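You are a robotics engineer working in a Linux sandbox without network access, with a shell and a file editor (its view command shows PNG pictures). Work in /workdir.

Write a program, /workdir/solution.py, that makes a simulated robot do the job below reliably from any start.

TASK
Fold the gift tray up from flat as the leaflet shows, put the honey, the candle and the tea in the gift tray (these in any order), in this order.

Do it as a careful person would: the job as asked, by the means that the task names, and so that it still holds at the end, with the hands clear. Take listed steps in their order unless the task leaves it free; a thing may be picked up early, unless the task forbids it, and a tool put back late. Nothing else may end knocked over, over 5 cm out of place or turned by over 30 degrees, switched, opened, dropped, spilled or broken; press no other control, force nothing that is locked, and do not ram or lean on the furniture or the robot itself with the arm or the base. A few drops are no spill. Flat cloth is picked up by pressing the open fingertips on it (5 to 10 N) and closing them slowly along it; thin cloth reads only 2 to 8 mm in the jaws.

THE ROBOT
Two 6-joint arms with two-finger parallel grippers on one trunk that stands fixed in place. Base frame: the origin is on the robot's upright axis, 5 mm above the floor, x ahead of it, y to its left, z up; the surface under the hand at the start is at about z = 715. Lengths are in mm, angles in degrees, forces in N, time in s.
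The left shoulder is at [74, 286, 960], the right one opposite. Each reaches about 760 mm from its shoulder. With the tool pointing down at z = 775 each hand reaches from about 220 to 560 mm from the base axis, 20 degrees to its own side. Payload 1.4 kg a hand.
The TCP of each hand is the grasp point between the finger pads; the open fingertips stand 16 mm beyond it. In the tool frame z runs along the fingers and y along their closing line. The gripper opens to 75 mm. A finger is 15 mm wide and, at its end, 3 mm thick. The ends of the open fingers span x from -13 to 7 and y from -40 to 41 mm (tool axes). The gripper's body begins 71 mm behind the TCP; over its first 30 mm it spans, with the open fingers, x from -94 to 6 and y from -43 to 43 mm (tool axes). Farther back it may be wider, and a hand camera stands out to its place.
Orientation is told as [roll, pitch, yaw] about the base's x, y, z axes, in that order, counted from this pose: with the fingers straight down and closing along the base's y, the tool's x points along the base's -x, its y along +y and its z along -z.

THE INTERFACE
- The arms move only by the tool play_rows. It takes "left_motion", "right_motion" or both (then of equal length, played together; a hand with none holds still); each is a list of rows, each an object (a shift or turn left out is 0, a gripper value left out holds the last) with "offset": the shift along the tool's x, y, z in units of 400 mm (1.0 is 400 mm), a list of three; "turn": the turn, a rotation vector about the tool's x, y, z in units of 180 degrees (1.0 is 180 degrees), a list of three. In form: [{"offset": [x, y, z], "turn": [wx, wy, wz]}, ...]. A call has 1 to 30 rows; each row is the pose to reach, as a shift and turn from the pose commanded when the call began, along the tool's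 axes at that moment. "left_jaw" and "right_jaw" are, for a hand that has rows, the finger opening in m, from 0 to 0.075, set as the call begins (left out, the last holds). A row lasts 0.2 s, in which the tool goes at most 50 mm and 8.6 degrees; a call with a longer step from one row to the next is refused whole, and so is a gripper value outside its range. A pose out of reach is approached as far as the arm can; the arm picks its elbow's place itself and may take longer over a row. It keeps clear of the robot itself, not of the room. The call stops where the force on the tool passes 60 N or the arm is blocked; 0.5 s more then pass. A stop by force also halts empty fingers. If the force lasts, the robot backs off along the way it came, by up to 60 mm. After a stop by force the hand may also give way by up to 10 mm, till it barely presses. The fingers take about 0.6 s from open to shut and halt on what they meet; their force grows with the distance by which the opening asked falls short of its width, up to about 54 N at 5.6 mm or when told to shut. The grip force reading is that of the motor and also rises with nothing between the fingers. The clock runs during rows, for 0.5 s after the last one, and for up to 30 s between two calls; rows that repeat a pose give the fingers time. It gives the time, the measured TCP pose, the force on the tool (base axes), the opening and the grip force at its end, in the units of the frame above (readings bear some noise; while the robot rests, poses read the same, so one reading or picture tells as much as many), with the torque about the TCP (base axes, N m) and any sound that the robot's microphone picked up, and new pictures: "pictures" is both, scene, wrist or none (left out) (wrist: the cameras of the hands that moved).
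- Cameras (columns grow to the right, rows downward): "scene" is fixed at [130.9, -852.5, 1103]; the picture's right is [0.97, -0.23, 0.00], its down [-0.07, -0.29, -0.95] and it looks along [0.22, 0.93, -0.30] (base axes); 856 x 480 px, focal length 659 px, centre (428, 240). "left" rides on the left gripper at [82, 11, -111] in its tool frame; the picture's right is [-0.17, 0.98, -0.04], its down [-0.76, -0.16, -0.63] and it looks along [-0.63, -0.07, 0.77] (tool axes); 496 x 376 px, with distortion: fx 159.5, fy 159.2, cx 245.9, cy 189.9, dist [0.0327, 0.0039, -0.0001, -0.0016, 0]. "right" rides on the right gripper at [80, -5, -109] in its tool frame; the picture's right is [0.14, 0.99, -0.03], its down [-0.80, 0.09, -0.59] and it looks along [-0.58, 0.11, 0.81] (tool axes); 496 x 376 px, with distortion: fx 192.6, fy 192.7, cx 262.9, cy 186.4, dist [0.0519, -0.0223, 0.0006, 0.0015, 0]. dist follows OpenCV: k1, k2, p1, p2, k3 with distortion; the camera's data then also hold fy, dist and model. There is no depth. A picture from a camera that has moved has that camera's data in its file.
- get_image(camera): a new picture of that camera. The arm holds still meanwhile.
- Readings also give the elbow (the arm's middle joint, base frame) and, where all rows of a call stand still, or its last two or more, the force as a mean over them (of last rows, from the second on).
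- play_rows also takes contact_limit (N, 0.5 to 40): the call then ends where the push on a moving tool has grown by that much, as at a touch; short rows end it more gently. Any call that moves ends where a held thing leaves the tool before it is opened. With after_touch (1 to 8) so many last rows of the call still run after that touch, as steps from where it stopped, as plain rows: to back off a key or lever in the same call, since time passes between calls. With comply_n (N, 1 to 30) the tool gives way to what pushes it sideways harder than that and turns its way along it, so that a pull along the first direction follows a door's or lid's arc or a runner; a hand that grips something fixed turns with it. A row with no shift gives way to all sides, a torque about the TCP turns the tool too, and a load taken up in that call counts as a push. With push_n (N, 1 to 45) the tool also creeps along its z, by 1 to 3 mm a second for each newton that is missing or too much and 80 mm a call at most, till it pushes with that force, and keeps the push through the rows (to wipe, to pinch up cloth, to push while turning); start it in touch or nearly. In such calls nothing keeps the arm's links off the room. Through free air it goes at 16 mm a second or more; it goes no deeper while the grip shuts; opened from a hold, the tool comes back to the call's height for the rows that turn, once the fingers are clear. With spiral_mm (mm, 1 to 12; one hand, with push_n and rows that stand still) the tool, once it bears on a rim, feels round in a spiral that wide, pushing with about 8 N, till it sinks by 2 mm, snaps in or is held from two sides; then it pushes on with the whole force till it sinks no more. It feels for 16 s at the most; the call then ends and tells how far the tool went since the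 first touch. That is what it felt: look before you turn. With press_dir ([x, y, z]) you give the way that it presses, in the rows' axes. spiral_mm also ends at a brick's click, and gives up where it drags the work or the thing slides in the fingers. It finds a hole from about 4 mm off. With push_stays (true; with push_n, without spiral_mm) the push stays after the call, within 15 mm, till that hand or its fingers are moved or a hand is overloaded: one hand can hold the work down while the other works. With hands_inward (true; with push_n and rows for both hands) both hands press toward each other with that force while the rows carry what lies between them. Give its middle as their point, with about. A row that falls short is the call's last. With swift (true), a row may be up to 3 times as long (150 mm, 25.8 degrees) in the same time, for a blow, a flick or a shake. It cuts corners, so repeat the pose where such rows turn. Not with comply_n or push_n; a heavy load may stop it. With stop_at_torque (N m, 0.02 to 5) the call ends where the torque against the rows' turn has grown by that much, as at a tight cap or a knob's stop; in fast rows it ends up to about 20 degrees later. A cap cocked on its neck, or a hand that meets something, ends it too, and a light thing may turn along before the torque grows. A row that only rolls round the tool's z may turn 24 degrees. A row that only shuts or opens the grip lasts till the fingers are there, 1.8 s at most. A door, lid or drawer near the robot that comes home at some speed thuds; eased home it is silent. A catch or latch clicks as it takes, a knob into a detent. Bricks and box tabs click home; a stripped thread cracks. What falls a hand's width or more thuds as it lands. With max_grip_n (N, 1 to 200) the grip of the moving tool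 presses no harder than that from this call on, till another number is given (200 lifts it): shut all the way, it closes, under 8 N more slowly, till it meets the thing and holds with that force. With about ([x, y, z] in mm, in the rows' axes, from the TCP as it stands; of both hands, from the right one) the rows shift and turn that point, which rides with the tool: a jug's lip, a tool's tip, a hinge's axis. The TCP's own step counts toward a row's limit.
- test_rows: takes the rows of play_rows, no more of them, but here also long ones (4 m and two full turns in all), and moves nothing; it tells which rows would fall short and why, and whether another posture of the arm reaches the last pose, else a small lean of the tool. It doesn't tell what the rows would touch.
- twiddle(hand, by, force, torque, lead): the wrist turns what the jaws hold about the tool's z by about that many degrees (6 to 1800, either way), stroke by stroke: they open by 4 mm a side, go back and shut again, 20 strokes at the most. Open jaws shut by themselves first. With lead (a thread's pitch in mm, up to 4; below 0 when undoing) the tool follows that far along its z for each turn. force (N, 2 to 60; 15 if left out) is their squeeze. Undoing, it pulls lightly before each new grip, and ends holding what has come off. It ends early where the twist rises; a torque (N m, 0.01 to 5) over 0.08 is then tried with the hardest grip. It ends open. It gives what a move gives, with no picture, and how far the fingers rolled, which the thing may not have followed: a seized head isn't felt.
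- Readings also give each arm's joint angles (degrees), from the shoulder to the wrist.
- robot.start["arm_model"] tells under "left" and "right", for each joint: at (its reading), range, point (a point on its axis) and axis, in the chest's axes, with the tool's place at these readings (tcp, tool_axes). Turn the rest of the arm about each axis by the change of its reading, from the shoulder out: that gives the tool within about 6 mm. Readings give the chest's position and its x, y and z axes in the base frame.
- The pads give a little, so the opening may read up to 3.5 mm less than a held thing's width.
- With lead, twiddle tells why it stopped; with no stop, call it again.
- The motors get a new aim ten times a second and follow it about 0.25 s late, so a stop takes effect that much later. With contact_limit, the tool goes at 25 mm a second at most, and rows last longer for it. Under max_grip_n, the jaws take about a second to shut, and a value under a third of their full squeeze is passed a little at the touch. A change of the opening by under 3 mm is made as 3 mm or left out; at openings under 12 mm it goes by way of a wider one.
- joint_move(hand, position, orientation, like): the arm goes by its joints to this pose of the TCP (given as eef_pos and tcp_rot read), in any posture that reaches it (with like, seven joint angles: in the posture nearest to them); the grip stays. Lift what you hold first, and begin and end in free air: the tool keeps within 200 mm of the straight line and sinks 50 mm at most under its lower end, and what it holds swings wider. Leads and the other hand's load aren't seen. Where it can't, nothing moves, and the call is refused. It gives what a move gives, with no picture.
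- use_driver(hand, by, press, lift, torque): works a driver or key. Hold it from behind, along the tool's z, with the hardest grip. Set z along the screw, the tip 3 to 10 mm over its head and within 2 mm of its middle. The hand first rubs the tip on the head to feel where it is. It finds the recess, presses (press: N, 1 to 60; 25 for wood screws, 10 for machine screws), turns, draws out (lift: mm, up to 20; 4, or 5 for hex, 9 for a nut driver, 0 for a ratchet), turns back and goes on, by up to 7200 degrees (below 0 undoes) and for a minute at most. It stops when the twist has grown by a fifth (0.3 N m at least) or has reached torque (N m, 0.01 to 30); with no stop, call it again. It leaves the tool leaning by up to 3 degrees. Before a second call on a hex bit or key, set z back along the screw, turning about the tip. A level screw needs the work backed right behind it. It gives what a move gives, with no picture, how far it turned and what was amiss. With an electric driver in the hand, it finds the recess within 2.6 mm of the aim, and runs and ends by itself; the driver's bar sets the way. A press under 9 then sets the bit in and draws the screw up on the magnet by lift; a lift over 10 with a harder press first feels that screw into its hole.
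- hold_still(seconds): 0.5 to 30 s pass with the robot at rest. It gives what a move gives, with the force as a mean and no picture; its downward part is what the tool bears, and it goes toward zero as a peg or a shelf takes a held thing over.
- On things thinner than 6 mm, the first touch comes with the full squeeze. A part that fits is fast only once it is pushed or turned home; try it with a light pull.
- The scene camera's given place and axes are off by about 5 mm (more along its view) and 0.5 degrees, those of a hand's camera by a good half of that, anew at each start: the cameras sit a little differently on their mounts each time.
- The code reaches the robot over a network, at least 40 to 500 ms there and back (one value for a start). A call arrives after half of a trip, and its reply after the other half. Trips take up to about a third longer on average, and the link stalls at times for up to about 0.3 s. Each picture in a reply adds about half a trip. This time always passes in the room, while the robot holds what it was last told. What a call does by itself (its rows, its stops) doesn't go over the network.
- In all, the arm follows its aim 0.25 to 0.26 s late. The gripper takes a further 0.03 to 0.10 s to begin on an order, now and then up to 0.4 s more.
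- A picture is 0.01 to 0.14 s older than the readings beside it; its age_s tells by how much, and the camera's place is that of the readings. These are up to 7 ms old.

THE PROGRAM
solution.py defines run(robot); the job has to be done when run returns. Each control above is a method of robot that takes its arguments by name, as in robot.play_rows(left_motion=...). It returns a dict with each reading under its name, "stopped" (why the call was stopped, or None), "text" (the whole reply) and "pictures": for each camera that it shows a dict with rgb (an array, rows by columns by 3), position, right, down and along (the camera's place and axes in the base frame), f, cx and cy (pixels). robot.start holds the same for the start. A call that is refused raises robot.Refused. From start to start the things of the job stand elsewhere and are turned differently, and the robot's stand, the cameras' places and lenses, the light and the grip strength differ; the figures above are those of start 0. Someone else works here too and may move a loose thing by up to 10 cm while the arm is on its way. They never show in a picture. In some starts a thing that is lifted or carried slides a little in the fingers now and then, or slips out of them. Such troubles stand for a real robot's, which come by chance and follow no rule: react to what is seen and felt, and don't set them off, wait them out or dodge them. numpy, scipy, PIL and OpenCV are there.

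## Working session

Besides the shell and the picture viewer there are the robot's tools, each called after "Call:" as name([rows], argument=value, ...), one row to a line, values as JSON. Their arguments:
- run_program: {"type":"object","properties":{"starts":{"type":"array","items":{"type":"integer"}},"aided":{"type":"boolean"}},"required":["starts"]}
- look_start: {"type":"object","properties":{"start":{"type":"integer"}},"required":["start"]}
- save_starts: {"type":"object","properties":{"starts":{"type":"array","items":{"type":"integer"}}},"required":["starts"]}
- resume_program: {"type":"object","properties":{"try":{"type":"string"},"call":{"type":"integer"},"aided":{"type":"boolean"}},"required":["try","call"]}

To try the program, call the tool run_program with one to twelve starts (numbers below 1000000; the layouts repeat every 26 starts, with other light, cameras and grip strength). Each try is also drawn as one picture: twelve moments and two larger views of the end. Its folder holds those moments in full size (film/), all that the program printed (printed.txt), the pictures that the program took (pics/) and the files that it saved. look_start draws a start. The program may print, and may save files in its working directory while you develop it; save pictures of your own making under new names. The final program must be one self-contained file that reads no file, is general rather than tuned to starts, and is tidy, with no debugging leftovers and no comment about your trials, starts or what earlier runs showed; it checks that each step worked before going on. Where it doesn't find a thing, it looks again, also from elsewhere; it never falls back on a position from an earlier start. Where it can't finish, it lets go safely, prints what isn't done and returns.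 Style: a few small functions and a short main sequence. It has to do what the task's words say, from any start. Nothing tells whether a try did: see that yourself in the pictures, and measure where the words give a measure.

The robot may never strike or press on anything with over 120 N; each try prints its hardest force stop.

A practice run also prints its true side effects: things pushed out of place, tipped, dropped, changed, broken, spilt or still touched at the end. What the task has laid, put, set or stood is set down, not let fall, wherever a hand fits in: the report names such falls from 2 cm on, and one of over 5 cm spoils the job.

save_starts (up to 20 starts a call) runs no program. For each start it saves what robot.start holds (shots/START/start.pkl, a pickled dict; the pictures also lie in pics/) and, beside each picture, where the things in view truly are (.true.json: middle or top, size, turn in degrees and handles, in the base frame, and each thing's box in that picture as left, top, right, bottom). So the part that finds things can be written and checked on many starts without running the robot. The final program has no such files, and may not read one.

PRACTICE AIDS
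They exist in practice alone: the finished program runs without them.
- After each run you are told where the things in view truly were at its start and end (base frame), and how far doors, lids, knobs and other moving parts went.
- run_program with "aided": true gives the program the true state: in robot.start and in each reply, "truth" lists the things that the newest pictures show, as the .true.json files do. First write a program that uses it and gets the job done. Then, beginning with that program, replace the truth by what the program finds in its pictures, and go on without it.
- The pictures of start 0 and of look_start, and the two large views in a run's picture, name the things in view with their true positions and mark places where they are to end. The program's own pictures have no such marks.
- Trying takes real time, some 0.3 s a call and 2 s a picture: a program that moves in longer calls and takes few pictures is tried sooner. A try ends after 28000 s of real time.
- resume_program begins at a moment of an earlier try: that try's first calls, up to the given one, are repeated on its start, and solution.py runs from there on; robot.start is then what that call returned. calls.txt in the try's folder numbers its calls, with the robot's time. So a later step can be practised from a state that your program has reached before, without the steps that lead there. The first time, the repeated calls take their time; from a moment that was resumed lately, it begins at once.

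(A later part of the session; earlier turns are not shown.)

Call:
run_program(starts=[85,81,79,67], aided=true)

```text
start 85: the program ran to its end; ended at 880 s after 548 calls; force stops 0; side effects: none; picture: runs/142_start85/film.png
truly, at the start (base frame, mm): gift tray middle [457.0, 69.0, 728.0], turned -84.0 degrees; honey middle [421.0, 461.0, 755.0], turned -155.0 degrees; gift tray inside top [461.0, 70.0, 729.0], turned -84.0 degrees; candle middle [599.0, -89.0, 759.0], turned -139.0 degrees; tea middle [526.0, -249.0, 763.0], turned 121.0 degrees; gift tray right front ear middle [379.0, -69.0, 728.0], turned to 0.0 degrees (shut 90.0, open 0.0); gift tray front wall middle [365.0, 60.0, 728.0], turned to 0.0 degrees (shut 90.0, open 0.0); gift tray right outer wall middle [470.0, -60.0, 728.0], turned to 0.0 degrees (shut 90.0, open 0.0); gift tray right wall top middle [473.0, -90.0, 728.0], turned to 0.0 degrees (shut 90.0, open 0.0); gift tray right inner wall middle [476.0, -119.0, 728.0], turned to 0.0 degrees (shut 90.0, open 0.0); gift tray left front ear middle [353.0, 189.0, 728.0], turned to 0.0 degrees (shut 90.0, open 0.0); gift tray left outer wall middle [445.0, 199.0, 728.0], turned to 0.0 degrees (shut 90.0, open 0.0); gift tray left wall top middle [442.0, 228.0, 728.0], turned to 0.0 degrees (shut 90.0, open 0.0); gift tray left inner wall middle [439.0, 258.0, 728.0], turned to 0.0 degrees (shut 90.0, open 0.0); gift tray right back ear middle [561.0, -51.0, 728.0], turned to 0.0 degrees (shut 90.0, open 0.0); gift tray back wall middle [550.0, 78.0, 728.0], turned to 0.0 degrees (shut 90.0, open 0.0)
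truly, at the end (base frame, mm): gift tray middle [457.0, 69.0, 728.0], turned -84.0 degrees; honey middle [421.0, 461.0, 755.0], turned -155.0 degrees; gift tray inside top [461.0, 70.0, 729.0], turned -84.0 degrees; candle middle [599.0, -89.0, 759.0], turned -139.0 degrees; tea middle [524.0, -259.0, 763.0], turned 119.0 degrees; gift tray right inner wall middle [476.0, -119.0, 728.0], turned to 0.0 degrees (shut 90.0, open 0.0); gift tray right wall top middle [473.0, -90.0, 728.0], turned to 0.0 degrees (shut 90.0, open 0.0); gift tray right outer wall middle [470.0, -60.0, 728.0], turned to 0.0 degrees (shut 90.0, open 0.0); gift tray right back ear middle [561.0, -51.0, 728.0], turned to 0.0 degrees (shut 90.0, open 0.0); gift tray left front ear middle [353.0, 189.0, 728.0], turned to 0.0 degrees (shut 90.0, open 0.0); gift tray left inner wall middle [439.0, 258.0, 728.0], turned to 0.0 degrees (shut 90.0, open 0.0); gift tray right front ear middle [379.0, -69.0, 728.0], turned to 0.0 degrees (shut 90.0, open 0.0); gift tray left wall top middle [442.0, 228.0, 728.0], turned to 0.0 degrees (shut 90.0, open 0.0); gift tray left outer wall middle [445.0, 199.0, 728.0], turned to 0.0 degrees (shut 90.0, open 0.0); gift tray left back ear middle [536.0, 207.0, 728.0], turned to 0.0 degrees (shut 90.0, open 0.0); gift tray front wall middle [365.0, 60.0, 728.0], turned to 0.0 degrees (shut 90.0, open 0.0)
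truly, parts that move: gift tray right front ear turns from 90 (shut) to 0 (open) degrees: 0 at the start, 0 to 0 on the way, 0 at the end; gift tray front wall turns from 90 (shut) to 0 (open) degrees: 0 at the start, 0 to 0 on the way, 0 at the end; gift tray right outer wall turns from 90 (shut) to 0 (open) degrees: 0 at the start, 0 to 0 on the way, 0 at the end; gift tray right wall top turns from 90 (shut) to 0 (open) degrees: 0 at the start, 0 to 0 on the way, 0 at the end; gift tray right inner wall turns from 90 (shut) to 0 (open) degrees: 0 at the start, 0 to 0 on the way, 0 at the end; gift tray left front ear turns from 90 (shut) to 0 (open) degrees: 0 at the start, 0 to 0 on the way, 0 at the end; gift tray left outer wall turns from 90 (shut) to 0 (open) degrees: 0 at the start, 0 to 0 on the way, 0 at the end; gift tray left wall top turns from 90 (shut) to 0 (open) degrees: 0 at the start, 0 to 0 on the way, 0 at the end
END calls 548 time 879.9 cpu 27

start 81: the program ran to its end; ended at 839 s after 515 calls; force stops 0; side effects: none; picture: runs/142_start81/film.png
truly, at the start (base frame, mm): gift tray middle [402.0, 82.0, 723.0], turned -91.0 degrees; honey middle [306.0, 379.0, 752.0], turned 153.0 degrees; gift tray inside top [406.0, 81.0, 724.0], turned -91.0 degrees; candle middle [257.0, -237.0, 755.0], turned 4.0 degrees; tea middle [458.0, -184.0, 761.0], turned -30.0 degrees; gift tray right front ear middle [309.0, -47.0, 723.0], turned to 0.0 degrees (shut 90.0, open 0.0); gift tray left front ear middle [312.0, 212.0, 723.0], turned to 0.0 degrees (shut 90.0, open 0.0); gift tray front wall middle [309.0, 83.0, 723.0], turned to 0.0 degrees (shut 90.0, open 0.0); gift tray left outer wall middle [404.0, 212.0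, 723.0], turned to 0.0 degrees (shut 90.0, open 0.0); gift tray right outer wall middle [401.0, -48.0, 723.0], turned to 0.0 degrees (shut 90.0, open 0.0); gift tray right wall top middle [400.0, -78.0, 723.0], turned to 0.0 degrees (shut 90.0, open 0.0); gift tray left wall top middle [405.0, 241.0, 723.0], turned to 0.0 degrees (shut 90.0, open 0.0); gift tray right inner wall middle [400.0, -108.0, 723.0], turned to 0.0 degrees (shut 90.0, open 0.0); gift tray left inner wall middle [405.0, 271.0, 723.0], turned to 0.0 degrees (shut 90.0, open 0.0); gift tray left back ear middle [496.0, 210.0, 723.0], turned to 0.0 degrees (shut 90.0, open 0.0); gift tray back wall middle [495.0, 80.0, 723.0], turned to 0.0 degrees (shut 90.0, open 0.0)
truly, at the end (base frame, mm): gift tray middle [402.0, 82.0, 723.0], turned -91.0 degrees; honey middle [306.0, 379.0, 752.0], turned 153.0 degrees; gift tray inside top [406.0, 81.0, 724.0], turned -91.0 degrees; candle middle [257.0, -237.0, 755.0], turned 4.0 degrees; tea middle [467.0, -194.0, 761.0], turned -30.0 degrees; gift tray right inner wall middle [400.0, -108.0, 723.0], turned to 0.0 degrees (shut 90.0, open 0.0); gift tray right wall top middle [400.0, -78.0, 723.0], turned to 0.0 degrees (shut 90.0, open 0.0); gift tray right back ear middle [492.0, -49.0, 723.0], turned to 0.0 degrees (shut 90.0, open 0.0); gift tray right outer wall middle [401.0, -48.0, 723.0], turned to 0.0 degrees (shut 90.0, open 0.0); gift tray right front ear middle [309.0, -47.0, 723.0], turned to 0.0 degrees (shut 90.0, open 0.0); gift tray left inner wall middle [405.0, 271.0, 723.0], turned to 0.0 degrees (shut 90.0, open 0.0); gift tray left front ear middle [312.0, 212.0, 723.0], turned to 0.0 degrees (shut 90.0, open 0.0); gift tray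 left wall top middle [405.0, 241.0, 723.0], turned to 0.0 degrees (shut 90.0, open 0.0); gift tray left outer wall middle [404.0, 212.0, 723.0], turned to 0.0 degrees (shut 90.0, open 0.0); leaflet middle [645.0, 34.0, 841.0], turned -91.0 degrees; gift tray back wall middle [495.0, 80.0, 723.0], turned to 0.0 degrees (shut 90.0, open 0.0)
truly, parts that move: gift tray right front ear turns from 90 (shut) to 0 (open) degrees: 0 at the start, 0 to 0 on the way, 0 at the end; gift tray left front ear turns from 90 (shut) to 0 (open) degrees: 0 at the start, 0 to 0 on the way, 0 at the end; gift tray front wall turns from 90 (shut) to 0 (open) degrees: 0 at the start, 0 to 0 on the way, 0 at the end; gift tray left outer wall turns from 90 (shut) to 0 (open) degrees: 0 at the start, 0 to 0 on the way, 0 at the end; gift tray right outer wall turns from 90 (shut) to 0 (open) degrees: 0 at the start, 0 to 0 on the way, 0 at the end; gift tray right wall top turns from 90 (shut) to 0 (open) degrees: 0 at the start, 0 to 0 on the way, 0 at the end; gift tray left wall top turns from 90 (shut) to 0 (open) degrees: 0 at the start, 0 to 0 on the way, 0 at the end; gift tray right inner wall turns from 90 (shut) to 0 (open) degrees: 0 at the start, 0 to 0 on the way, 0 at the end
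END calls 515 time 838.3 cpu 22

start 79: the program ran to its end; ended at 853 s after 551 calls; force stops 0; side effects: none; picture: runs/142_start79/film.png
truly, at the start (base frame, mm): gift tray middle [331.0, 6.0, 728.0], turned -126.0 degrees; honey middle [536.0, 274.0, 757.0], turned 123.0 degrees; gift tray inside top [334.0, 3.0, 729.0], turned -126.0 degrees; candle middle [203.0, -351.0, 762.0], turned 82.0 degrees; tea middle [441.0, -353.0, 762.0], turned 138.0 degrees; gift tray right back ear middle [328.0, -153.0, 728.0], turned to 0.0 degrees (shut 90.0, open 0.0); gift tray front wall middle [256.0, 61.0, 728.0], turned to 0.0 degrees (shut 90.0, open 0.0); gift tray right wall top middle [236.0, -123.0, 728.0], turned to 0.0 degrees (shut 90.0, open 0.0); gift tray right outer wall middle [254.0, -99.0, 728.0], turned to 0.0 degrees (shut 90.0, open 0.0); gift tray right inner wall middle [219.0, -147.0, 728.0], turned to 0.0 degrees (shut 90.0, open 0.0); gift tray left front ear middle [333.0, 164.0, 728.0], turned to 0.0 degrees (shut 90.0, open 0.0); gift tray back wall middle [406.0, -50.0, 728.0], turned to 0.0 degrees (shut 90.0, open 0.0); gift tray right front ear middle [180.0, -44.0, 728.0], turned to 0.0 degrees (shut 90.0, open 0.0); gift tray left outer wall middle [408.0, 110.0, 728.0], turned to 0.0 degrees (shut 90.0, open 0.0); gift tray left wall top middle [425.0, 134.0, 728.0], turned to 0.0 degrees (shut 90.0, open 0.0); gift tray left inner wall middle [443.0, 158.0, 728.0], turned to 0.0 degrees (shut 90.0, open 0.0)
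truly, at the end (base frame, mm): gift tray middle [331.0, 6.0, 728.0], turned -126.0 degrees; honey middle [536.0, 274.0, 757.0], turned 123.0 degrees; gift tray inside top [334.0, 3.0, 729.0], turned -126.0 degrees; candle middle [203.0, -351.0, 762.0], turned 82.0 degrees; tea middle [447.0, -357.0, 762.0], turned 137.0 degrees; gift tray right back ear middle [328.0, -153.0, 728.0], turned to 0.0 degrees (shut 90.0, open 0.0); gift tray left front ear middle [333.0, 164.0, 728.0], turned to 0.0 degrees (shut 90.0, open 0.0); gift tray left inner wall middle [443.0, 158.0, 728.0], turned to 0.0 degrees (shut 90.0, open 0.0); gift tray left wall top middle [425.0, 134.0, 728.0], turned to 0.0 degrees (shut 90.0, open 0.0); gift tray left outer wall middle [408.0, 110.0, 728.0], turned to 0.0 degrees (shut 90.0, open 0.0); gift tray right inner wall middle [219.0, -147.0, 728.0], turned to 0.0 degrees (shut 90.0, open 0.0); gift tray back wall middle [406.0, -50.0, 728.0], turned to 0.0 degrees (shut 90.0, open 0.0); gift tray right wall top middle [236.0, -123.0, 728.0], turned to 0.0 degrees (shut 90.0, open 0.0); gift tray right outer wall middle [254.0, -99.0, 728.0], turned to 0.0 degrees (shut 90.0, open 0.0); gift tray front wall middle [256.0, 61.0, 728.0], turned to 0.0 degrees (shut 90.0, open 0.0); gift tray left back ear middle [481.0, 56.0, 728.0], turned to 0.0 degrees (shut 90.0, open 0.0)
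truly, parts that move: gift tray right back ear turns from 90 (shut) to 0 (open) degrees: 0 at the start, 0 to 0 on the way, 0 at the end; gift tray front wall turns from 90 (shut) to 0 (open) degrees: 0 at the start, 0 to 0 on the way, 0 at the end; gift tray right wall top turns from 90 (shut) to 0 (open) degrees: 0 at the start, 0 to 0 on the way, 0 at the end; gift tray right outer wall turns from 90 (shut) to 0 (open) degrees: 0 at the start, 0 to 0 on the way, 0 at the end; gift tray right inner wall turns from 90 (shut) to 0 (open) degrees: 0 at the start, 0 to 0 on the way, 0 at the end; gift tray left front ear turns from 90 (shut) to 0 (open) degrees: 0 at the start, 0 to 0 on the way, 0 at the end; gift tray back wall turns from 90 (shut) to 0 (open) degrees: 0 at the start, 0 to 0 on the way, 0 at the end; gift tray right front ear turns from 90 (shut) to 0 (open) degrees: 0 at the start, 0 to 0 on the way, 0 at the end
END calls 551 time 852.7 cpu 30

start 67: the program ran to its end; ended at 997 s after 686 calls; force stops 0; side effects: gift tea broken; picture: runs/142_start67/film.png
truly, at the start (base frame, mm): gift tray middle [394.0, 14.0, 712.0], turned 54.0 degrees; honey middle [486.0, 307.0, 742.0], turned 12.0 degrees; gift tray inside top [391.0, 17.0, 714.0], turned 54.0 degrees; candle middle [384.0, -331.0, 744.0], turned 59.0 degrees; tea middle [428.0, -244.0, 746.0], turned 23.0 degrees; gift tray left front ear middle [391.0, -145.0, 712.0], turned to 0.0 degrees (shut 90.0, open 0.0); gift tray left inner wall middle [282.0, -138.0, 712.0], turned to 0.0 degrees (shut 90.0, open 0.0); gift tray left wall top middle [299.0, -115.0, 712.0], turned to 0.0 degrees (shut 90.0, open 0.0); gift tray left outer wall middle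 [317.0, -91.0, 712.0], turned to 0.0 degrees (shut 90.0, open 0.0); gift tray back wall middle [319.0, 69.0, 712.0], turned to 0.0 degrees (shut 90.0, open 0.0); gift tray right back ear middle [396.0, 173.0, 712.0], turned to 0.0 degrees (shut 90.0, open 0.0); gift tray left back ear middle [243.0, -36.0, 712.0], turned to 0.0 degrees (shut 90.0, open 0.0); gift tray front wall middle [469.0, -41.0, 712.0], turned to 0.0 degrees (shut 90.0, open 0.0); gift tray right outer wall middle [471.0, 119.0, 712.0], turned to 0.0 degrees (shut 90.0, open 0.0); gift tray right wall top middle [488.0, 143.0, 712.0], turned to 0.0 degrees (shut 90.0, open 0.0); gift tray right inner wall middle [506.0, 167.0, 712.0], turned to 0.0 degrees (shut 90.0, open 0.0)
truly, at the end (base frame, mm): gift tray middle [394.0, 14.0, 712.0], turned 54.0 degrees; honey middle [486.0, 307.0, 742.0], turned 12.0 degrees; gift tray inside top [391.0, 17.0, 714.0], turned 54.0 degrees; candle middle [384.0, -331.0, 744.0], turned 59.0 degrees; tea middle [424.0, -244.0, 746.0], turned 18.0 degrees; gift tray left front ear middle [391.0, -145.0, 712.0], turned to 0.0 degrees (shut 90.0, open 0.0); gift tray left inner wall middle [282.0, -138.0, 712.0], turned to 0.0 degrees (shut 90.0, open 0.0); gift tray left wall top middle [299.0, -115.0, 712.0], turned to 0.0 degrees (shut 90.0, open 0.0); gift tray left outer wall middle [317.0, -91.0, 712.0], turned to 0.0 degrees (shut 90.0, open 0.0); gift tray front wall middle [469.0, -41.0, 712.0], turned to 0.0 degrees (shut 90.0, open 0.0); gift tray right back ear middle [396.0, 173.0, 712.0], turned to 0.0 degrees (shut 90.0, open 0.0); gift tray left back ear middle [243.0, -36.0, 712.0], turned to 0.0 degrees (shut 90.0, open 0.0); gift tray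 back wall middle [319.0, 69.0, 712.0], turned to 0.0 degrees (shut 90.0, open 0.0); gift tray right inner wall middle [506.0, 167.0, 712.0], turned to 0.0 degrees (shut 90.0, open 0.0); gift tray right wall top middle [488.0, 143.0, 712.0], turned to 0.0 degrees (shut 90.0, open 0.0); gift tray right front ear middle [544.0, 64.0, 712.0], turned to 0.0 degrees (shut 90.0, open 0.0)
truly, parts that move: gift tray left front ear turns from 90 (shut) to 0 (open) degrees: 0 at the start, 0 to 0 on the way, 0 at the end; gift tray left inner wall turns from 90 (shut) to 0 (open) degrees: 0 at the start, 0 to 0 on the way, 0 at the end; gift tray left wall top turns from 90 (shut) to 0 (open) degrees: 0 at the start, 0 to 0 on the way, 0 at the end; gift tray left outer wall turns from 90 (shut) to 0 (open) degrees: 0 at the start, 0 to 0 on the way, 0 at the end; gift tray back wall turns from 90 (shut) to 0 (open) degrees: 0 at the start, 0 to 0 on the way, 0 at the end; gift tray right back ear turns from 90 (shut) to 0 (open) degrees: 0 at the start, 0 to 0 on the way, 0 at the end; gift tray left back ear turns from 90 (shut) to 0 (open) degrees: 0 at the start, 0 to 0 on the way, 0 at the end; gift tray front wall turns from 90 (shut) to 0 (open) degrees: 0 at the start, 0 to 0 on the way, 0 at the end
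END calls 686 time 996.5 cpu 30
```

```bash
cd /workdir && grep GRIP runs/142_*/log.txt | cut -c1-900 | head -60; cat src/2_arm.py
```

```text
runs/142_start67/log.txt:GRIP est 39.7 37.2/1.2 z84 | 37.4/0.8 >1.0 s0, 37.4/1.1 >0.6 s2, 37.4/1.0 >1.0 s13, 36.9/2.1 >2.2 s0, 37.2/1.4 >1.3 s0, 37.2/0.7 >1.2 s0, 35.9/7.4 >7.7 s0, 37.2/1.7 >1.1 s0, 30.7/1.5 >1.9 s0, 30.9/1.2 >1.1 s0,
runs/142_start67/log.txt:GRIP est 39.7 30.9/1.3 z85 | 31.2/0.8 >0.2 s0, 31.2/1.2 >0.7 s4, 30.7/2.4 >3.0 s0, 30.9/2.5 >2.8 s0, 31.2/0.7 >1.0 s0, 30.7/2.6 >2.3 s0, 30.9/1.9 >1.9 s0, 31.2/1.9 >1.8 s0, 31.2/0.6 >0.0 s18, 30.7/1.9 >2.5 s0,
runs/142_start79/log.txt:GRIP est 40.1 42.1/2.2 z86 | 42.4/1.0 >2.6 s1, 42.7/1.4 >1.8 s0, 42.1/2.1 >2.3 s0, 44.3/0.6 >0.0 s16, 43.2/0.9 >0.4 s15, 42.4/1.6 >3.0 s2, 42.7/1.2 >1.4 s16, 42.9/1.0 >0.7 s15, 42.4/1.7 >2.2 s1, 42.4/1.3 >2.5 s2,
runs/142_start79/log.txt:GRIP est 40.1 42.7/1.3 z86 | 42.1/2.9 >2.4 s0, 42.7/2.1 >2.8 s0, 42.7/1.6 >1.9 s0, 42.7/0.7 >0.8 s16, 42.1/1.8 >1.5 s0, 42.4/1.6 >2.2 s0, 42.7/0.6 >1.6 s3, 42.7/0.7 >0.9 s9, 42.4/2.4 >2.3 s0, 42.4/1.7 >1.9 s1,
runs/142_start81/log.txt:GRIP est 40.7 42.9/1.6 z85 | 42.9/1.2 >1.0 s1, 42.6/3.2 >3.5 s1, 42.9/2.3 >2.4 s1, 43.2/0.9 >0.7 s19, 45.5/0.9 >0.1 s16, 44.5/0.9 >0.4 s16, 43.7/1.0 >0.4 s14, 43.2/0.6 >0.4 s16, 46.3/0.6 >0.0 s13, 42.1/8.2 >0.0 s21,
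runs/142_start81/log.txt:GRIP est 40.7 41.1/0.1 z0 | 46.0/6.0 >0.0 s0, 41.1/0.9 >0.1 s17, 40.8/2.2 >2.0 s1, 40.8/1.0 >1.6 s13, 42.1/0.6 >0.8 s16, 42.1/0.6 >0.2 s13, 44.2/0.6 >0.1 s17, 42.4/0.9 >0.1 s16, 43.2/0.7 >0.1 s15, 40.8/2.1 >2.3 s1,
runs/142_start85/log.txt:GRIP est 39.9 40.7/1.0 z83 | 40.3/1.8 >2.2 s1, 40.3/1.5 >1.0 s1, 40.7/0.8 >1.0 s1, 40.7/1.0 >0.2 s9, 41.0/1.0 >0.4 s17, 40.3/2.4 >1.7 s1, 40.7/0.8 >0.7 s0, 40.7/0.7 >0.1 s17, 40.3/1.8 >2.0 s0, 40.3/1.1 >1.3 s1,
runs/142_start85/log.txt:GRIP est 39.9 40.7/0.3 z83 | 40.3/1.9 >2.2 s1, 40.3/1.2 >1.8 s0, 40.7/1.0 >0.5 s1, 40.7/0.7 >0.7 s0, 39.9/1.5 >1.5 s0, 40.7/3.0 >2.6 s1, 39.9/1.8 >1.7 s1, 40.7/2.5 >2.9 s0, 40.7/1.7 >1.6 s1, 40.3/1.9 >2.0 s0,
# ---------------------------------------------------------------- the arms

JOINTS = [0, 1, 3, 4, 5, 6]
STIFFNESS = np.radians([80e3, 80e3, 80e3, 10e3, 10e3, 10e3])  # of the motors, N mm a degree
FLEX = np.array([0.12, 0.11, 0.09, 0.1, 0.37, 0.45]) / 1000  # beyond the motors, degrees a N mm
MOST_GIVE = 170
TIP = pose((1, 0, 16))
# Balls that fill a finger (x, z, radius) and the palm, wrist and camera (x, y, z, radius), from the fingertips.
FINGER = np.array([(4, -2, 2), (3, -14, 2.5), (3, -28, 3.3), (0, -42, 6), (-3, -56, 9), (-6, -70, 12), (-5, -2, 2),
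                   (-15, -14, 2.5), (-26, -28, 3.3), (-36, -42, 5), (-50, -56, 6), (-70, -68, 7), (-88, -74, 7)])
PALM = np.array([(x, y, -92, 12) for x in (-85, -58, -32, -5) for y in (-31, 0, 31)]
                + [(-45, 0, z, 31) for z in (-130, -158, -186)] + [(50, 0, -118, 10), (95, 0, -132, 22)])


def forward(side, q):
    """The TCP's pose, the joints' axes and a point on each of them."""
    links = [((60, 300 * side, 960), (0, 0, -side)), ((20.1, 0, 0), (0, 1, 0)), ((0, 0, 264), (0, 1, 0)),
             ((-60, 0, 245), (0, 1, 0)), ((0, 0, 74.4), (-side, 0, 0)), ((0, 0, 0), (0, 0, -side))]
    T, axes, points = np.eye(4), [], []
    for (offset, axis), angle in zip(links, q - np.array([0, 0, 0, 0, 90, 0])):
        T = T @ pose(offset, np.multiply(axis, angle))
        axes.append(T[:3, :3] @ axis)
        points.append(T[:3, 3])
    return T @ pose((44, 0, 166)), np.array(axes), np.array(points)


def inverse(side, T):
    """The joint angles for a pose of the TCP; out of reach, the elbow comes out straight."""
    wrist = apply(T, (-44, 0, -166)) - (60, 300 * side, 960)
    R = pose(turn=(0, 0, -bearing(wrist))) @ T
    pitch = bearing((R[2, 2], R[0, 2])) % 360
    r, z = norm(wrist[:2]) - 20.1 - 74.4 * sin(pitch), wrist[2] - 74.4 * cos(pitch)
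    upper, fore = 264, np.hypot(60, 245)
    bend = np.degrees(np.arccos(np.clip((r * r + z * z - upper ** 2 - fore ** 2) / (2 * upper * fore), -1, 1)))
    shoulder = bearing((z, r)) - bearing((upper + fore * cos(bend), fore * sin(bend)))
    elbow = bend + bearing((245, 60))
    return np.array([-side * bearing(wrist), shoulder, elbow, pitch - shoulder - elbow,
                     90 + side * bearing((norm(R[1, :2]), R[1, 2])), -side * bearing((R[1, 1], R[1, 0]))])


def fingers(width):
    x, z, r = FINGER.T
    return np.vstack([np.c_[x, side * (width / 2 + r), z, r] for side in (1, -1)])


class Key:
    """A pose on a stroke, with the opening there and the push (force, moment) that the fingertips exert.

    jaw is the opening asked for, if less than width. With rest=0 the move flows on into the next key.
    load is the item in the jaws, placed from the fingertips; they keep their hold on it.
    A spare key is left out once the stroke has clicked.
    """

    def __init__(self, T, width=0, push=(0, 0, 0), jaw=None, grip=200, rest=1, speed=60, exact=False, load=None,
                 spare=False):
        self.T, self.width, self.push, self.load = T, width, np.r_[push, 0.0, 0.0, 0.0][:6], load
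        self.jaw, self.grip = width if jaw is None else jaw, grip
        self.rest, self.speed, self.exact, self.spare = rest, speed, exact, spare


class Arm:
    """One soft arm: takes true fingertip poses and allows for its joints' errors, sag and friction."""

    def __init__(self, robot, name, pair):
        self.robot, self.name, self.pair = robot, name, pair
        self.side = 1 if name == "left" else -1
        self.foot = pose((60, 300 * self.side, 920))
        self.limits = np.array(robot.start["arm_model"][name]["range"])[JOINTS]
        self.limits[2, 0] = 25
        self.error = np.zeros(18)  # of the joints' zeros, the foot's pose and the camera's pose
        self.clicks, self.adrift = 0, True
        self.note(robot.start)
        self.take_up()
        self.mount = inv(self.reading @ TIP) @ camera_pose(robot.start["pictures"][name])

    def note(self, reply):
        turn = Rotation.from_euler("xyz", reply[self.name + "_tcp_rot"], degrees=True).as_rotvec()
        self.reading = pose(reply[self.name + "_eef_pos"], np.degrees(turn)) @ hand((0, 0, 0), 0)
        self.q = inverse(self.side, self.reading)
        self.width, self.squeeze = reply[self.name + "_gripper_width"], reply[self.name + "_gripper_force"]
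        self.reply = reply

    def take_up(self):
        """Take the pose that is read for the one commanded."""
        self.sent, self.goal, self.motor = self.reading, self.q, self.q
        self.sense, self.trim, self.push = np.zeros(6), np.zeros(6), np.zeros(6)

    def anchor(self):
        """Command the pose that is read, so that later rows start from a known pose."""
        reply = self.robot.joint_move(hand=self.name, position=self.reply[self.name + "_eef_pos"],
                                      orientation=self.reply[self.name + "_tcp_rot"],
                                      like=self.reply[self.name + "_joint angles"])
        self.take_up()
        self.note(reply)
        self.adrift = False

    def let_go(self, height):
        """Stop pushing, open unless shut and rise straight to this height, from wherever a stop has left the hand."""
        width = max(self.width + 16, 64) * (self.width > 1)
        for rise in (0, 1):
            self.anchor()
            with suppress(Setback):
                T = self.target()
                self.follow([Key(raised(T, rise * max(0, height - T[2, 3])), width)])
        self.anchor()

    def torque(self, q, push, point=TIP):
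        """The joints' torques for a push, cut down where the arm would give so far that it counts as blocked."""
        T, axes, points = forward(self.side, q)
        levers = np.cross(axes, (T @ point)[:3, 3] - points)
        torque = levers @ push[:3] + axes @ push[3:]
        return torque * MOST_GIVE / max(MOST_GIVE, norm(np.radians(torque / STIFFNESS) @ levers))

    def sag(self, q):
        return FLEX * self.torque(q, np.array([0, 0, -15, 0, 0, 0]), pose((-35, 0, -130)))

    def stance(self, error):
        return self.foot @ twist(error[6:12]) @ inv(self.foot)

    def tip(self, q, error=None):
        """Where the fingertips truly are when the joints read q."""
        error = self.error if error is None else error
        return self.stance(error) @ forward(self.side, q + error[:6] + self.sag(q))[0] @ TIP

    def eye(self, q, error):
        return self.tip(q, error) @ self.mount @ twist(error[12:])

    def posture(self, T):
        """The true joint angles with the fingertips at T."""
        return inverse(self.side, inv(self.stance(self.error)) @ T @ inv(TIP))

    def joints(self, T):
        q = self.posture(T) - self.error[:6]
        return q - self.sag(q)

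    def strained(self, key):
        """Where the fingertips would go if nothing bore the key's push."""
        q = self.joints(key.T)
        return self.tip(q + self.torque(q, key.push) * (FLEX + 1 / STIFFNESS))

    def margin(self, T):
        q = self.posture(T) - self.error[:6]
        return min((q - self.limits[:, 0]).min(), (self.limits[:, 1] - q).min())

    def target(self):
        return self.tip(self.goal)

    def here(self):
        return self.tip(self.q - FLEX * self.torque(self.q, self.push))

    def bears_on(self, T):
        return self.push.any() and steps(self.target(), T, 15, 8) == 1

    def balls(self, T, width, load=None):
        """Balls that fill the fingers, palm, wrist, camera, wrist motor and forearm, in that order, and the load."""
        _, axes, points = forward(self.side, self.posture(T))
        body = np.vstack([fingers(width), PALM])
        body[:, :3] = apply(T, body[:, :3])
        motor = [(*(points[4] + self.side * axes[4] * s), r) for s, r in ((40, 31), (72, 36))]
        forearm = [(*p, 38) for p in np.linspace(points[3], points[2], 6)]
        return np.vstack([body, motor, forearm] + [(*p, 0) for p in (apply(T, load.corners()) if load else [])])

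    def command(self, q, push):
        """The TCP pose to ask for, so that the joints come to rest at q under this push."""
        torque = self.torque(q, push)
        motor = q + FLEX * torque
        self.sense = np.clip(self.sense + (motor - self.motor) / 0.1, -1, 1)
        self.goal, self.push, self.motor = q, push, motor
        points = forward(self.side, q)[2]
        friction = np.array([0.4, norm((points[4] - points[1])[:2]) / 300, 0.8, 0.7, 0.62, 0.62])
        aim = motor + self.sense * friction + self.trim + torque / STIFFNESS
        aim += np.array([0, -0.5, 1, -0.5, 0, 0]) * max(0, self.limits[2, 0] + 1 - aim[2])  # short of reach, not aside
        return forward(self.side, np.clip(aim, *(self.limits + (1, -1)).T))[0]

    def play(self, track, key=None):
        """Go through a list of (joint angles, push), one row or more for each, with the jaws set as for key."""
        poses = [self.sent]
        for q, push in track:
            A, B = poses[-1], self.command(q, push)
            n = steps(A, B, 48, 8.3)
            poses += [blend(A, B, (i + 1) / n) for i in range(n)]
        for i in range(1, len(poses), 30):
            shifts = inv(self.sent) @ np.array(poses[i:i + 30])
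            call = {self.name + "_motion": [{"offset": (T[:3, 3] / 400).tolist(), "turn": (rotvec(T) / 180).tolist()}
                                            for T in shifts]}
            if key and not key.load:
                call.update({self.name + "_jaw": float(np.clip(key.jaw, 0, 75)) / 1000, "max_grip_n": key.grip})
            self.note(self.robot.play_rows(**call))
            self.sent = poses[i:i + 30][-1]
            self.clicks += self.reply["text"].count("click")
            if self.reply["stopped"] or "out of reach" in self.reply["text"]:
                return self.halted(track, key)

    def halted(self, track, key):
        """A stop has halted both arms on this track; go on only if it was card that slid off a pad."""
        for arm in self.pair:
            arm.note(self.reply)
            arm.take_up()
            arm.adrift = True
        if "held thing" not in self.reply["text"] or not key or key.load:
            raise Setback(self.reply["stopped"] or "the %s arm fell short of a pose" % self.name)
        self.play(track[1 + np.argmin([norm(q - self.q) for q, _ in track]):], key)

    def follow(self, keys):
        """Move through the keys in straight lines."""
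        track, T, push, clicks = [], self.target(), self.push, self.clicks
        for key in keys:
            if key.spare and self.clicks > clicks and self.squeeze < 8:
                continue
            presses = key.push[2] < -20 <= push[2] or key.jaw < key.width
            if presses and (self.here() - self.target())[2, 3] > 14:
                self.adrift = True
                raise Setback("the %s hand is held up above the place where it is to press" % self.name)
            n = steps(T, key.T, key.speed / 5, min(key.speed / 12, 7))
            for i in range(1, n + key.rest + 1):
                share = min(1, i / min(3, n + key.rest))
                track.append((self.joints(blend(T, key.T, min(1, i / n))), push + share * (key.push - push)))
            T, push = key.T, key.push
            if key.rest:
                self.play(track, key)
                track = []
            if key.exact:
                self.settle()

    def set_jaws(self, width):
        self.play([(self.goal, self.push)], Key(self.target(), width))

    def close_on(self, width, force):
        """Close step by step on a thing about this wide till the grip passes force; one go would crush a carton.

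        The jaws make no move under 3 mm, so for a light grip they gain a millimetre at a time by opening in between.
        They are asked for no more than just makes them do so, since the squeeze grows with what is asked.
        """
        order = self.width
        while order > width - 14:
            fine = force < 5 and self.width < width + 9
            order = min(order - 0.1, self.width - (0.4 if fine else 3))
            if fine:
                self.set_jaws(self.width + 3)
            self.set_jaws(order)
            if self.squeeze > force:
                return
        self.adrift = True
        raise Setback("there is nothing between the fingers")

    def holds(self):
        """Whether a thing is in the jaws; a light grip takes a few readings, or closing a little, to tell."""
        for key in (None, None, Key(self.target(), self.width - 3)):
            if self.squeeze < 0.55:
                self.play([(self.goal, self.push)], key)
        return self.squeeze > 0.55

    def settle(self):
        """Work off what friction has left between the goal and the reading."""
        for _ in range(3):
            if distance(self.here(), self.target()) > 1.2:
                miss = self.motor - self.q
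                short = miss * self.sense > 0
                self.trim = np.clip(self.trim + np.where(short, miss, 0), -1, 1)
                self.sense = np.where(~short & (np.abs(miss) > 0.1), 0.8 * np.sign(miss), self.sense)
                self.play([(self.goal, self.push)] * 2)
```

```bash
cd /workdir && cat src/8_pack.py src/9_main.py; cat dev/exp_tea6.py
```

```text
# ---------------------------------------------------------------- packing

GRIPS = {"honey": 13, "candle": 13, "tea": 0.55}
SLANTS = (0, -15, 15, -30, 30, -40, -50, -58)
BERTHS = np.array([(-24, 56), (-24, -56), (24, 0)])


def pick_stroke(bench, name, heading, tilt, slack):
    """Take an item by its sides, a little below its top, and lift it."""
    item = bench.things[name]
    footing, height = item.footing(), np.ptp(item.corners()[:, 2])
    T = footing @ pose((0, 0, max(22, height - 22)), (0, 0, heading)) @ hand((0, 0, 0), 0, (tilt, 0)) @ pose((3, 0, 14))
    width = np.ptp(item.corners() @ T[:3, 1])
    wide, before = min(75, width + slack), T @ pose((0, 0, -45))
    return [Key(raised(before, 40), wide), Key(before, wide), Key(T, wide, exact=True),
            Key(raised(before, 40), width, load=item.moved(inv(T) @ item.T))]


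def put_stroke(held, spot, heading, tray):
    """Set the item of the key held down in the tray, press it lightly on the base and let go."""
    hold = inv(held.load.moved(held.T @ held.load.T).footing()) @ held.T
    T = tray.T @ pose((*spot, 3), (0, 0, heading + 90 - bearing(hold[:3, 1]))) @ hold
    wide, laden = min(75, held.width + 16), partial(Key, width=held.width, load=held.load)
    return [laden(raised(T, 75)), laden(raised(T, 40), rest=0), laden(raised(T, 16), exact=True),
            laden(raised(T, -2), push=-2 * UP, speed=25, rest=2),
            Key(raised(T, -2), wide, rest=3), Key(raised(T, 30), wide, rest=0, speed=40),
            Key(raised(T, max(80, 112 + (tray.T - T)[2, 3])), wide)]


def plan_put(bench, name, arm, held):
    shifts = [(0, 0), (10, 0), (-10, 0), (0, 8), (0, -8), (0, 25), (0, -25), (48, 0), (-48, 0)]
    options = [(norm(shift) / 80, arm, partial(put_stroke, held, berth + shift, heading))
               for berth, shift, heading in product(BERTHS, shifts, range(-135, 136, 15))
               if (np.abs(berth + shift) < (36, 70)).all()]
    return bench.choose(options, bench.tray, [name])[2](bench.tray)


def plan_pick(bench, name):
    """The best hold on an item, judged by taking it and by putting it in the tray."""
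    def transfer(arm, heading, tilt, slack, _):
        keys = pick_stroke(bench, name, heading, tilt, slack)
        hold = arm, tilt, 0 if item.round() else heading
        if hold not in puts and arm.margin(keys[-1].T) >= 0:
            puts[hold] = plan_put(bench, name, arm, keys[-1])
        return keys + puts.get(hold, [])

    item, options, puts = bench.things[name], [], {}
    for arm, heading, tilt, slack in product(bench.arms, range(0, 360, 15 if item.round() else 90), SLANTS, (34, 18)):
        width = pick_stroke(bench, name, heading, tilt, slack)[-1].width
        cost = abs(tilt) / 100 + width / 50 + 9 * (width > 62) - slack / 80 + distance(arm.foot, item.T) / 2000
        options.append((cost, arm, partial(transfer, arm, heading, tilt, slack)))
    return bench.choose(options, bench.tray, [name])


def refit(bench, view, name):
    """Refit an item to the view; if it is not where it was thought to be, it has gone astray."""
    item = bench.things.pop(name)
    fitted, error = fit_item([item_evidence(view, item, bench.things.values())], item, False)
    if error < 0.2 and distance(item.T, fitted.T) < 25:
        bench.things[name] = fitted
        bench.vague.discard(name)
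    else:
        bench.astray[name] = item


def round_up(bench):
    """Find the items that have gone astray, looking first where they were last."""
    for name, item in list(bench.astray.items()):
        arm = min(bench.arms, key=lambda arm: distance(arm.foot, item.T))
        bench.park(bench.other(arm))
        with suppress(Setback):
            inspect(bench, arm)
        views = [bench.view(arm.name)]
        for heading, aside in ((30, 40), (-30, -40)):
            bench.hover(arm, np.r_[item.T[:2, 3] + (0, aside), bench.tray.T[2, 3]], 170, heading)
            views.append(bench.view(arm.name))
        bench.things[name] = search(bench, item, views)
        del bench.astray[name]


def take(bench, name):
    """Pick an item up; gives the arm and the keys that it went through."""
    clearance, arm, stroke = plan_pick(bench, name)
    if clearance < -TIGHT:
        raise Setback("there is no room to take the " + name)
    bench.park(bench.other(arm))
    bench.release(arm)
    bench.travel(arm, stroke(bench.tray)[0])
    for stage in (slice(0, 2), slice(1, 3)):
        refit(bench, bench.view(arm.name, near=bench.things[name]), name)
        if bench.astray:
            raise Setback("the %s has moved" % name)
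        keys = stroke(bench.tray)[:4]
        if bench.choose([(0, arm, stroke)], bench.tray, [name])[0] < min(0, clearance - 0.1):
            raise Setback("the %s needs another hold" % name)
        arm.follow(keys[stage])
    bench.astray[name] = bench.things.pop(name)
    arm.close_on(keys[-1].width, GRIPS[name])
    arm.follow(keys[-1:])
    if not arm.holds():
        raise Setback("the %s is not in the jaws" % name)
    return arm, keys


def carry(bench, name):
    """Take one item to the tray and see that it, and all that were there, are in it."""
    arm, pick = take(bench, name)
    held = pick[-1]
    try:
        bench.travel(arm, plan_put(bench, name, arm, held)[0])
        track(bench, arm, load=held.load)
        put = plan_put(bench, name, arm, held)
        bench.travel(arm, put[0])
    except Setback:
        bench.astray[name] = held.load.moved(arm.here() @ held.load.T)
        if arm.holds():  # set it back where it stood
            bench.travel(arm, held)
            arm.follow([Key(pick[-2].T, held.width, load=held.load)] + pick[-2::-1])
        raise
    arm.follow(put[1:4])
    bench.astray[name] = held.load.moved(raised(put[3].T, 2) @ held.load.T)
    arm.follow(put[4:])
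    bench.things[name] = bench.astray.pop(name)
    inspect(bench, arm)
    view = bench.view(arm.name)
    for packed in [name for name in GRIPS if name not in unpacked(bench)]:
        refit(bench, view, packed)


def unpacked(bench):
    def inside(item):
        return (np.abs(apply(inv(bench.tray.T), item.T[:3, 3])[:2]) < (54, 82)).all()

    return [name for name in GRIPS if name in bench.astray or not inside(bench.things[name])]


def pack_next(bench):
    """Of the items that stand free, take the one that needs the most tilt: it needs the most room in the tray."""
    def rank(name):
        clearance, _, stroke = plan_pick(bench, name)
        return min(clearance, 0.5), round(stroke(bench.tray)[0].T[2, 2], 2)

    round_up(bench)
    if unpacked(bench):
        carry(bench, max(unpacked(bench), key=rank))


def pack(bench):
    repeat(bench, partial(pack_next, bench), lambda: not unpacked(bench), 12, "put all three items in the tray")


# ---------------------------------------------------------------- the job

def withdraw(bench):
    """Take both hands clear of the work."""
    for arm in sorted(bench.arms, key=lambda arm: arm.push.any()) * 2:
        with suppress(Setback, bench.robot.Refused):
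            bench.recover()
            bench.park(arm)


def run(robot):
    bench = Bench(robot)
    try:
        repeat(bench, partial(survey, bench), lambda: bench.brink is not None, 3, "find the tray and the three items")
        fold_tray(bench)
        pack(bench)
        print("Done: the tray is folded and the honey, the candle and the tea are in it.")
    except GivenUp as step:
        print("Not done: could not %s; the steps after it are left undone." % step)
    withdraw(bench)
def experiment(b):
    b.recover(); survey(b); Arm.holds = lambda s: True
    def z(): return b.robot.truth['tea']['centre'][2]
    for name in ['tea'] * 2:
        try:
            z0 = z(); round_up(b); arm, pick = take(b, name); held = pick[-1]; T = pick[-2].T
            out = ['GRIP est %.1f %.1f/%.1f z%d |' % (held.width, arm.width, arm.squeeze, z() - z0)]
            laden = partial(Key, width=held.width, load=held.load)
            arm.follow([laden(T)])
            for k in range(10):
                arm.set_jaws(arm.width + 3); arm.close_on(arm.width - 3, GRIPS[name]); out.append('%.1f/%.1f' % (arm.width, arm.squeeze))
                try:
                    h = arm.here()[2, 3] - z()
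                    arm.follow([laden(raised(T, 15), rest=0), laden(pose((25, 0, 15)) @ T, speed=150, rest=0), laden(raised(T, 15), speed=150, rest=12)]); out.append('>%.1f s%d,' % (arm.squeeze, arm.here()[2, 3] - z() - h))
                except Setback: out.append('LOST,')
                arm.follow([laden(T)])
            arm.follow(pick[-2::-1]); b.things[name] = b.astray.pop(name)
        except Setback as e:
            print('Trying', e); b.recover()
        print(*out)
```

```bash
cd /workdir && cat g24.py; cat lw.sh; python3 g24.py 142.67 142.85 142.79 142.81 | cut -c1-260 | head -100
```

```text
import sys,re
for run in sys.argv[1:]:
    seq=[];prev=99;flag=''
    for l in open('runs/%s/log.txt'%run.replace('.','_start')):
        if 'crack' in l: flag+='C'
        if 'TEXT stopped' in l: flag+='S'
        m=re.search(r' w ([\d.]+) g ([\d.]+)',l)
        if m and l.startswith('   .'):
            w,g=float(m[1]),float(m[2])
            if w<prev-2 and 5<w<60: seq.append((w,g,flag))
            prev=w;flag=''
    print(run,' | '.join(' '.join('%.1f'%s[1]+s[2] for s in seq[i-2:i])+' %.1f@%.1f%s'%(g,w,f) for i,(w,g,f) in enumerate(seq) if g>1.15 or f))
awk -v a=$2 -v b=$3 '{n=$1; gsub(/[.#]/,"",n)} n+0>=a && n+0<=b' runs/$(echo $1 | sed 's/\./_start/')/log.txt | sed -E 's/^ *\.([0-9]+) .* w ([0-9.]+) g ([0-9.]+).*/\2\/\3/; s/.*TEXT stopped.*/STOP/; s/.*crack/CRACK/' | cut -c1-30 | tr '\n' ' '; echo
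142.67 0.1 0.1 1.4@37.2 | 0.1 0.0 2.1@36.9 | 0.0 0.1 1.4@37.2 | 0.0 0.1 7.4@35.9 | 0.2 0.0 1.7@37.2 | 0.0 0.4 0.0@36.4C | 0.1 0.1 1.5@30.7 | 0.1 0.1 1.2@30.9 | 0.2 0.2 1.3@30.9 | 0.0 0.1 1.2@31.2 | 0.2 0.0 2.4@30.7 | 0.0 0.0 2.5@30.9 | 0.2 0.0 2.6@30.7 | 0.0 0
142.85 0.3 0.4 1.8@40.3 | 0.0 0.2 1.5@40.3 | 0.0 0.1 2.4@40.3 | 0.1 0.4 1.8@40.3 | 0.3 0.3 1.9@40.3 | 0.0 0.1 1.2@40.3 | 0.1 0.0 1.5@39.9 | 0.1 0.0 3.0@40.7 | 0.1 0.1 1.8@39.9 | 0.0 0.1 2.5@40.7 | 0.2 0.0 1.7@40.7 | 0.5 0.0 1.9@40.3
142.79 0.4 0.0 1.9@42.1 | 0.1 0.1 1.4@42.7 | 0.1 0.1 2.1@42.1 | 0.0 0.1 1.6@42.4 | 0.1 0.0 1.2@42.7 | 0.3 0.0 1.7@42.4 | 0.0 0.1 1.3@42.4 | 0.2 0.0 2.9@42.1 | 0.2 0.1 2.1@42.7 | 0.1 0.1 1.6@42.7 | 0.1 0.1 1.8@42.1 | 0.0 0.0 1.6@42.4 | 0.4 0.5 2.4@42.4 | 0.1 0.
142.81 0.0 0.0 2.5@42.9 | 0.0 0.0 1.2@42.9 | 0.2 0.0 3.2@42.6 | 0.0 0.1 2.3@42.9 | 0.5 0.0 8.2@42.1 | 0.1 0.8 6.0@46.0 | 0.5 0.1 2.2@40.8 | 0.1 0.5 2.1@40.8
```

```bash
cd /workdir && grep -n -i crack runs/142_start67/log.txt | head; n=$(grep -i crack runs/142_start67/log.txt | head -1 | awk '{print $1}' | tr -d '.#'); echo $n; sh lw.sh 142.67 $((n-95)) $((n+8)); grep -B8 -A3 -i crack runs/142_start67/log.txt | cut -c1-250 | head -20
```

```text
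306:#307 TEXT heard: crack
307
42.9/0.0 40.0/0.1 42.9/0.2 40.0/0.0 42.9/0.0 39.0/0.0 42.1/0.0 39.0/0.1 42.1/0.1 39.0/0.1 42.1/0.1 38.0/0.0 41.1/0.1 38.0/0.0 41.1/0.1 38.0/0.1 41.1/0.2 37.2/1.4 37.2/1.3 37.2/0.6 40.3/0.1 43.2/0.2 40.3/0.1 43.2/0.1 40.3/0.1 43.2/0.1 40.3/0.1 43.2/0.1 39.3/0.0 42.1/0.1 39.3/0.1 42.1/0.0 39.3/0.0 42.1/0.0 39.3/0.0 42.1/0.1 38.2/0.1 41.1/0.0 38.2/0.1 41.1/0.0 38.2/0.0 41.1/0.1 37.2/0.7 37.2/1.2 37.2/0.6 40.3/0.0 43.4/0.1 40.3/0.0 43.4/0.0 40.3/0.1 43.4/0.2 39.3/0.1 42.4/0.2 39.3/0.0 42.4/0.0 38.2/0.0 41.3/0.1 37.4/0.1 40.3/0.2 35.9/7.4 35.9/7.7 35.9/7.8 39.0/0.0 41.9/0.0 39.0/0.1 41.9/0.0 39.0/0.1 41.9/0.1 39.0/0.0 41.9/0.0 38.0/0.0 40.8/0.1 38.0/0.0 40.8/0.1 38.0/0.2 40.8/0.1 38.0/0.0 40.8/0.1 37.2/1.7 37.2/1.1 37.2/1.1 40.0/0.1 42.9/0.2 40.0/0.1 42.9/0.0 39.0/0.1 42.1/0.1 39.0/0.1 42.1/0.1 38.0/0.1 41.1/0.0 38.0/0.0 41.1/0.0 37.2/0.4 40.3/0.1 CRACK 36.4/0.0 39.5/0.2 35.6/0.0 38.5/0.0 35.6/0.1 38.5/0.0 35.6/0.1 38.5/0.0 34.6/0.0 
   .299 r [ 175 -193   32] err [-2  0 -3] F [ 0 -1  1] w 39.0 g 0.1 (394,14,-36) 
   .300 r [ 175 -193   32] err [-2  0 -3] F [0 0 1] w 42.1 g 0.1 (394,14,-36) 
   .301 r [ 175 -193   32] err [-2  0 -3] F [0 1 1] w 38.0 g 0.1 (394,14,-36) 
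   .302 r [ 175 -193   32] err [-2  0 -3] F [ 0 -1  1] w 41.1 g 0.0 (394,14,-36) 
   .303 r [ 175 -193   32] err [-2  0 -3] F [0 0 0] w 38.0 g 0.0 (394,14,-36) 
   .304 r [ 175 -193   32] err [-2  0 -3] F [ 0 -1  2] w 41.1 g 0.0 (394,14,-36) 
   .305 r [ 175 -193   32] err [-2  0 -3] F [-1  0  1] w 37.2 g 0.4 (394,14,-36) 
   .306 r [ 175 -193   32] err [-2  0 -3] F [-1  0  0] w 40.3 g 0.1 (394,14,-36) 
#307 TEXT heard: crack
   .307 r [ 175 -192   32] err [-2  1 -2] F [-1  1  1] w 36.4 g 0.0 (394,14,-36) 
   .308 r [ 175 -192   32] err [-2  1 -2] F [-2 -1  0] w 39.5 g 0.2 (394,14,-36) 
   .309 r [ 175 -192   32] err [-2  1 -2] F [-2 -1  1] w 35.6 g 0.0 (394,14,-36) 
```

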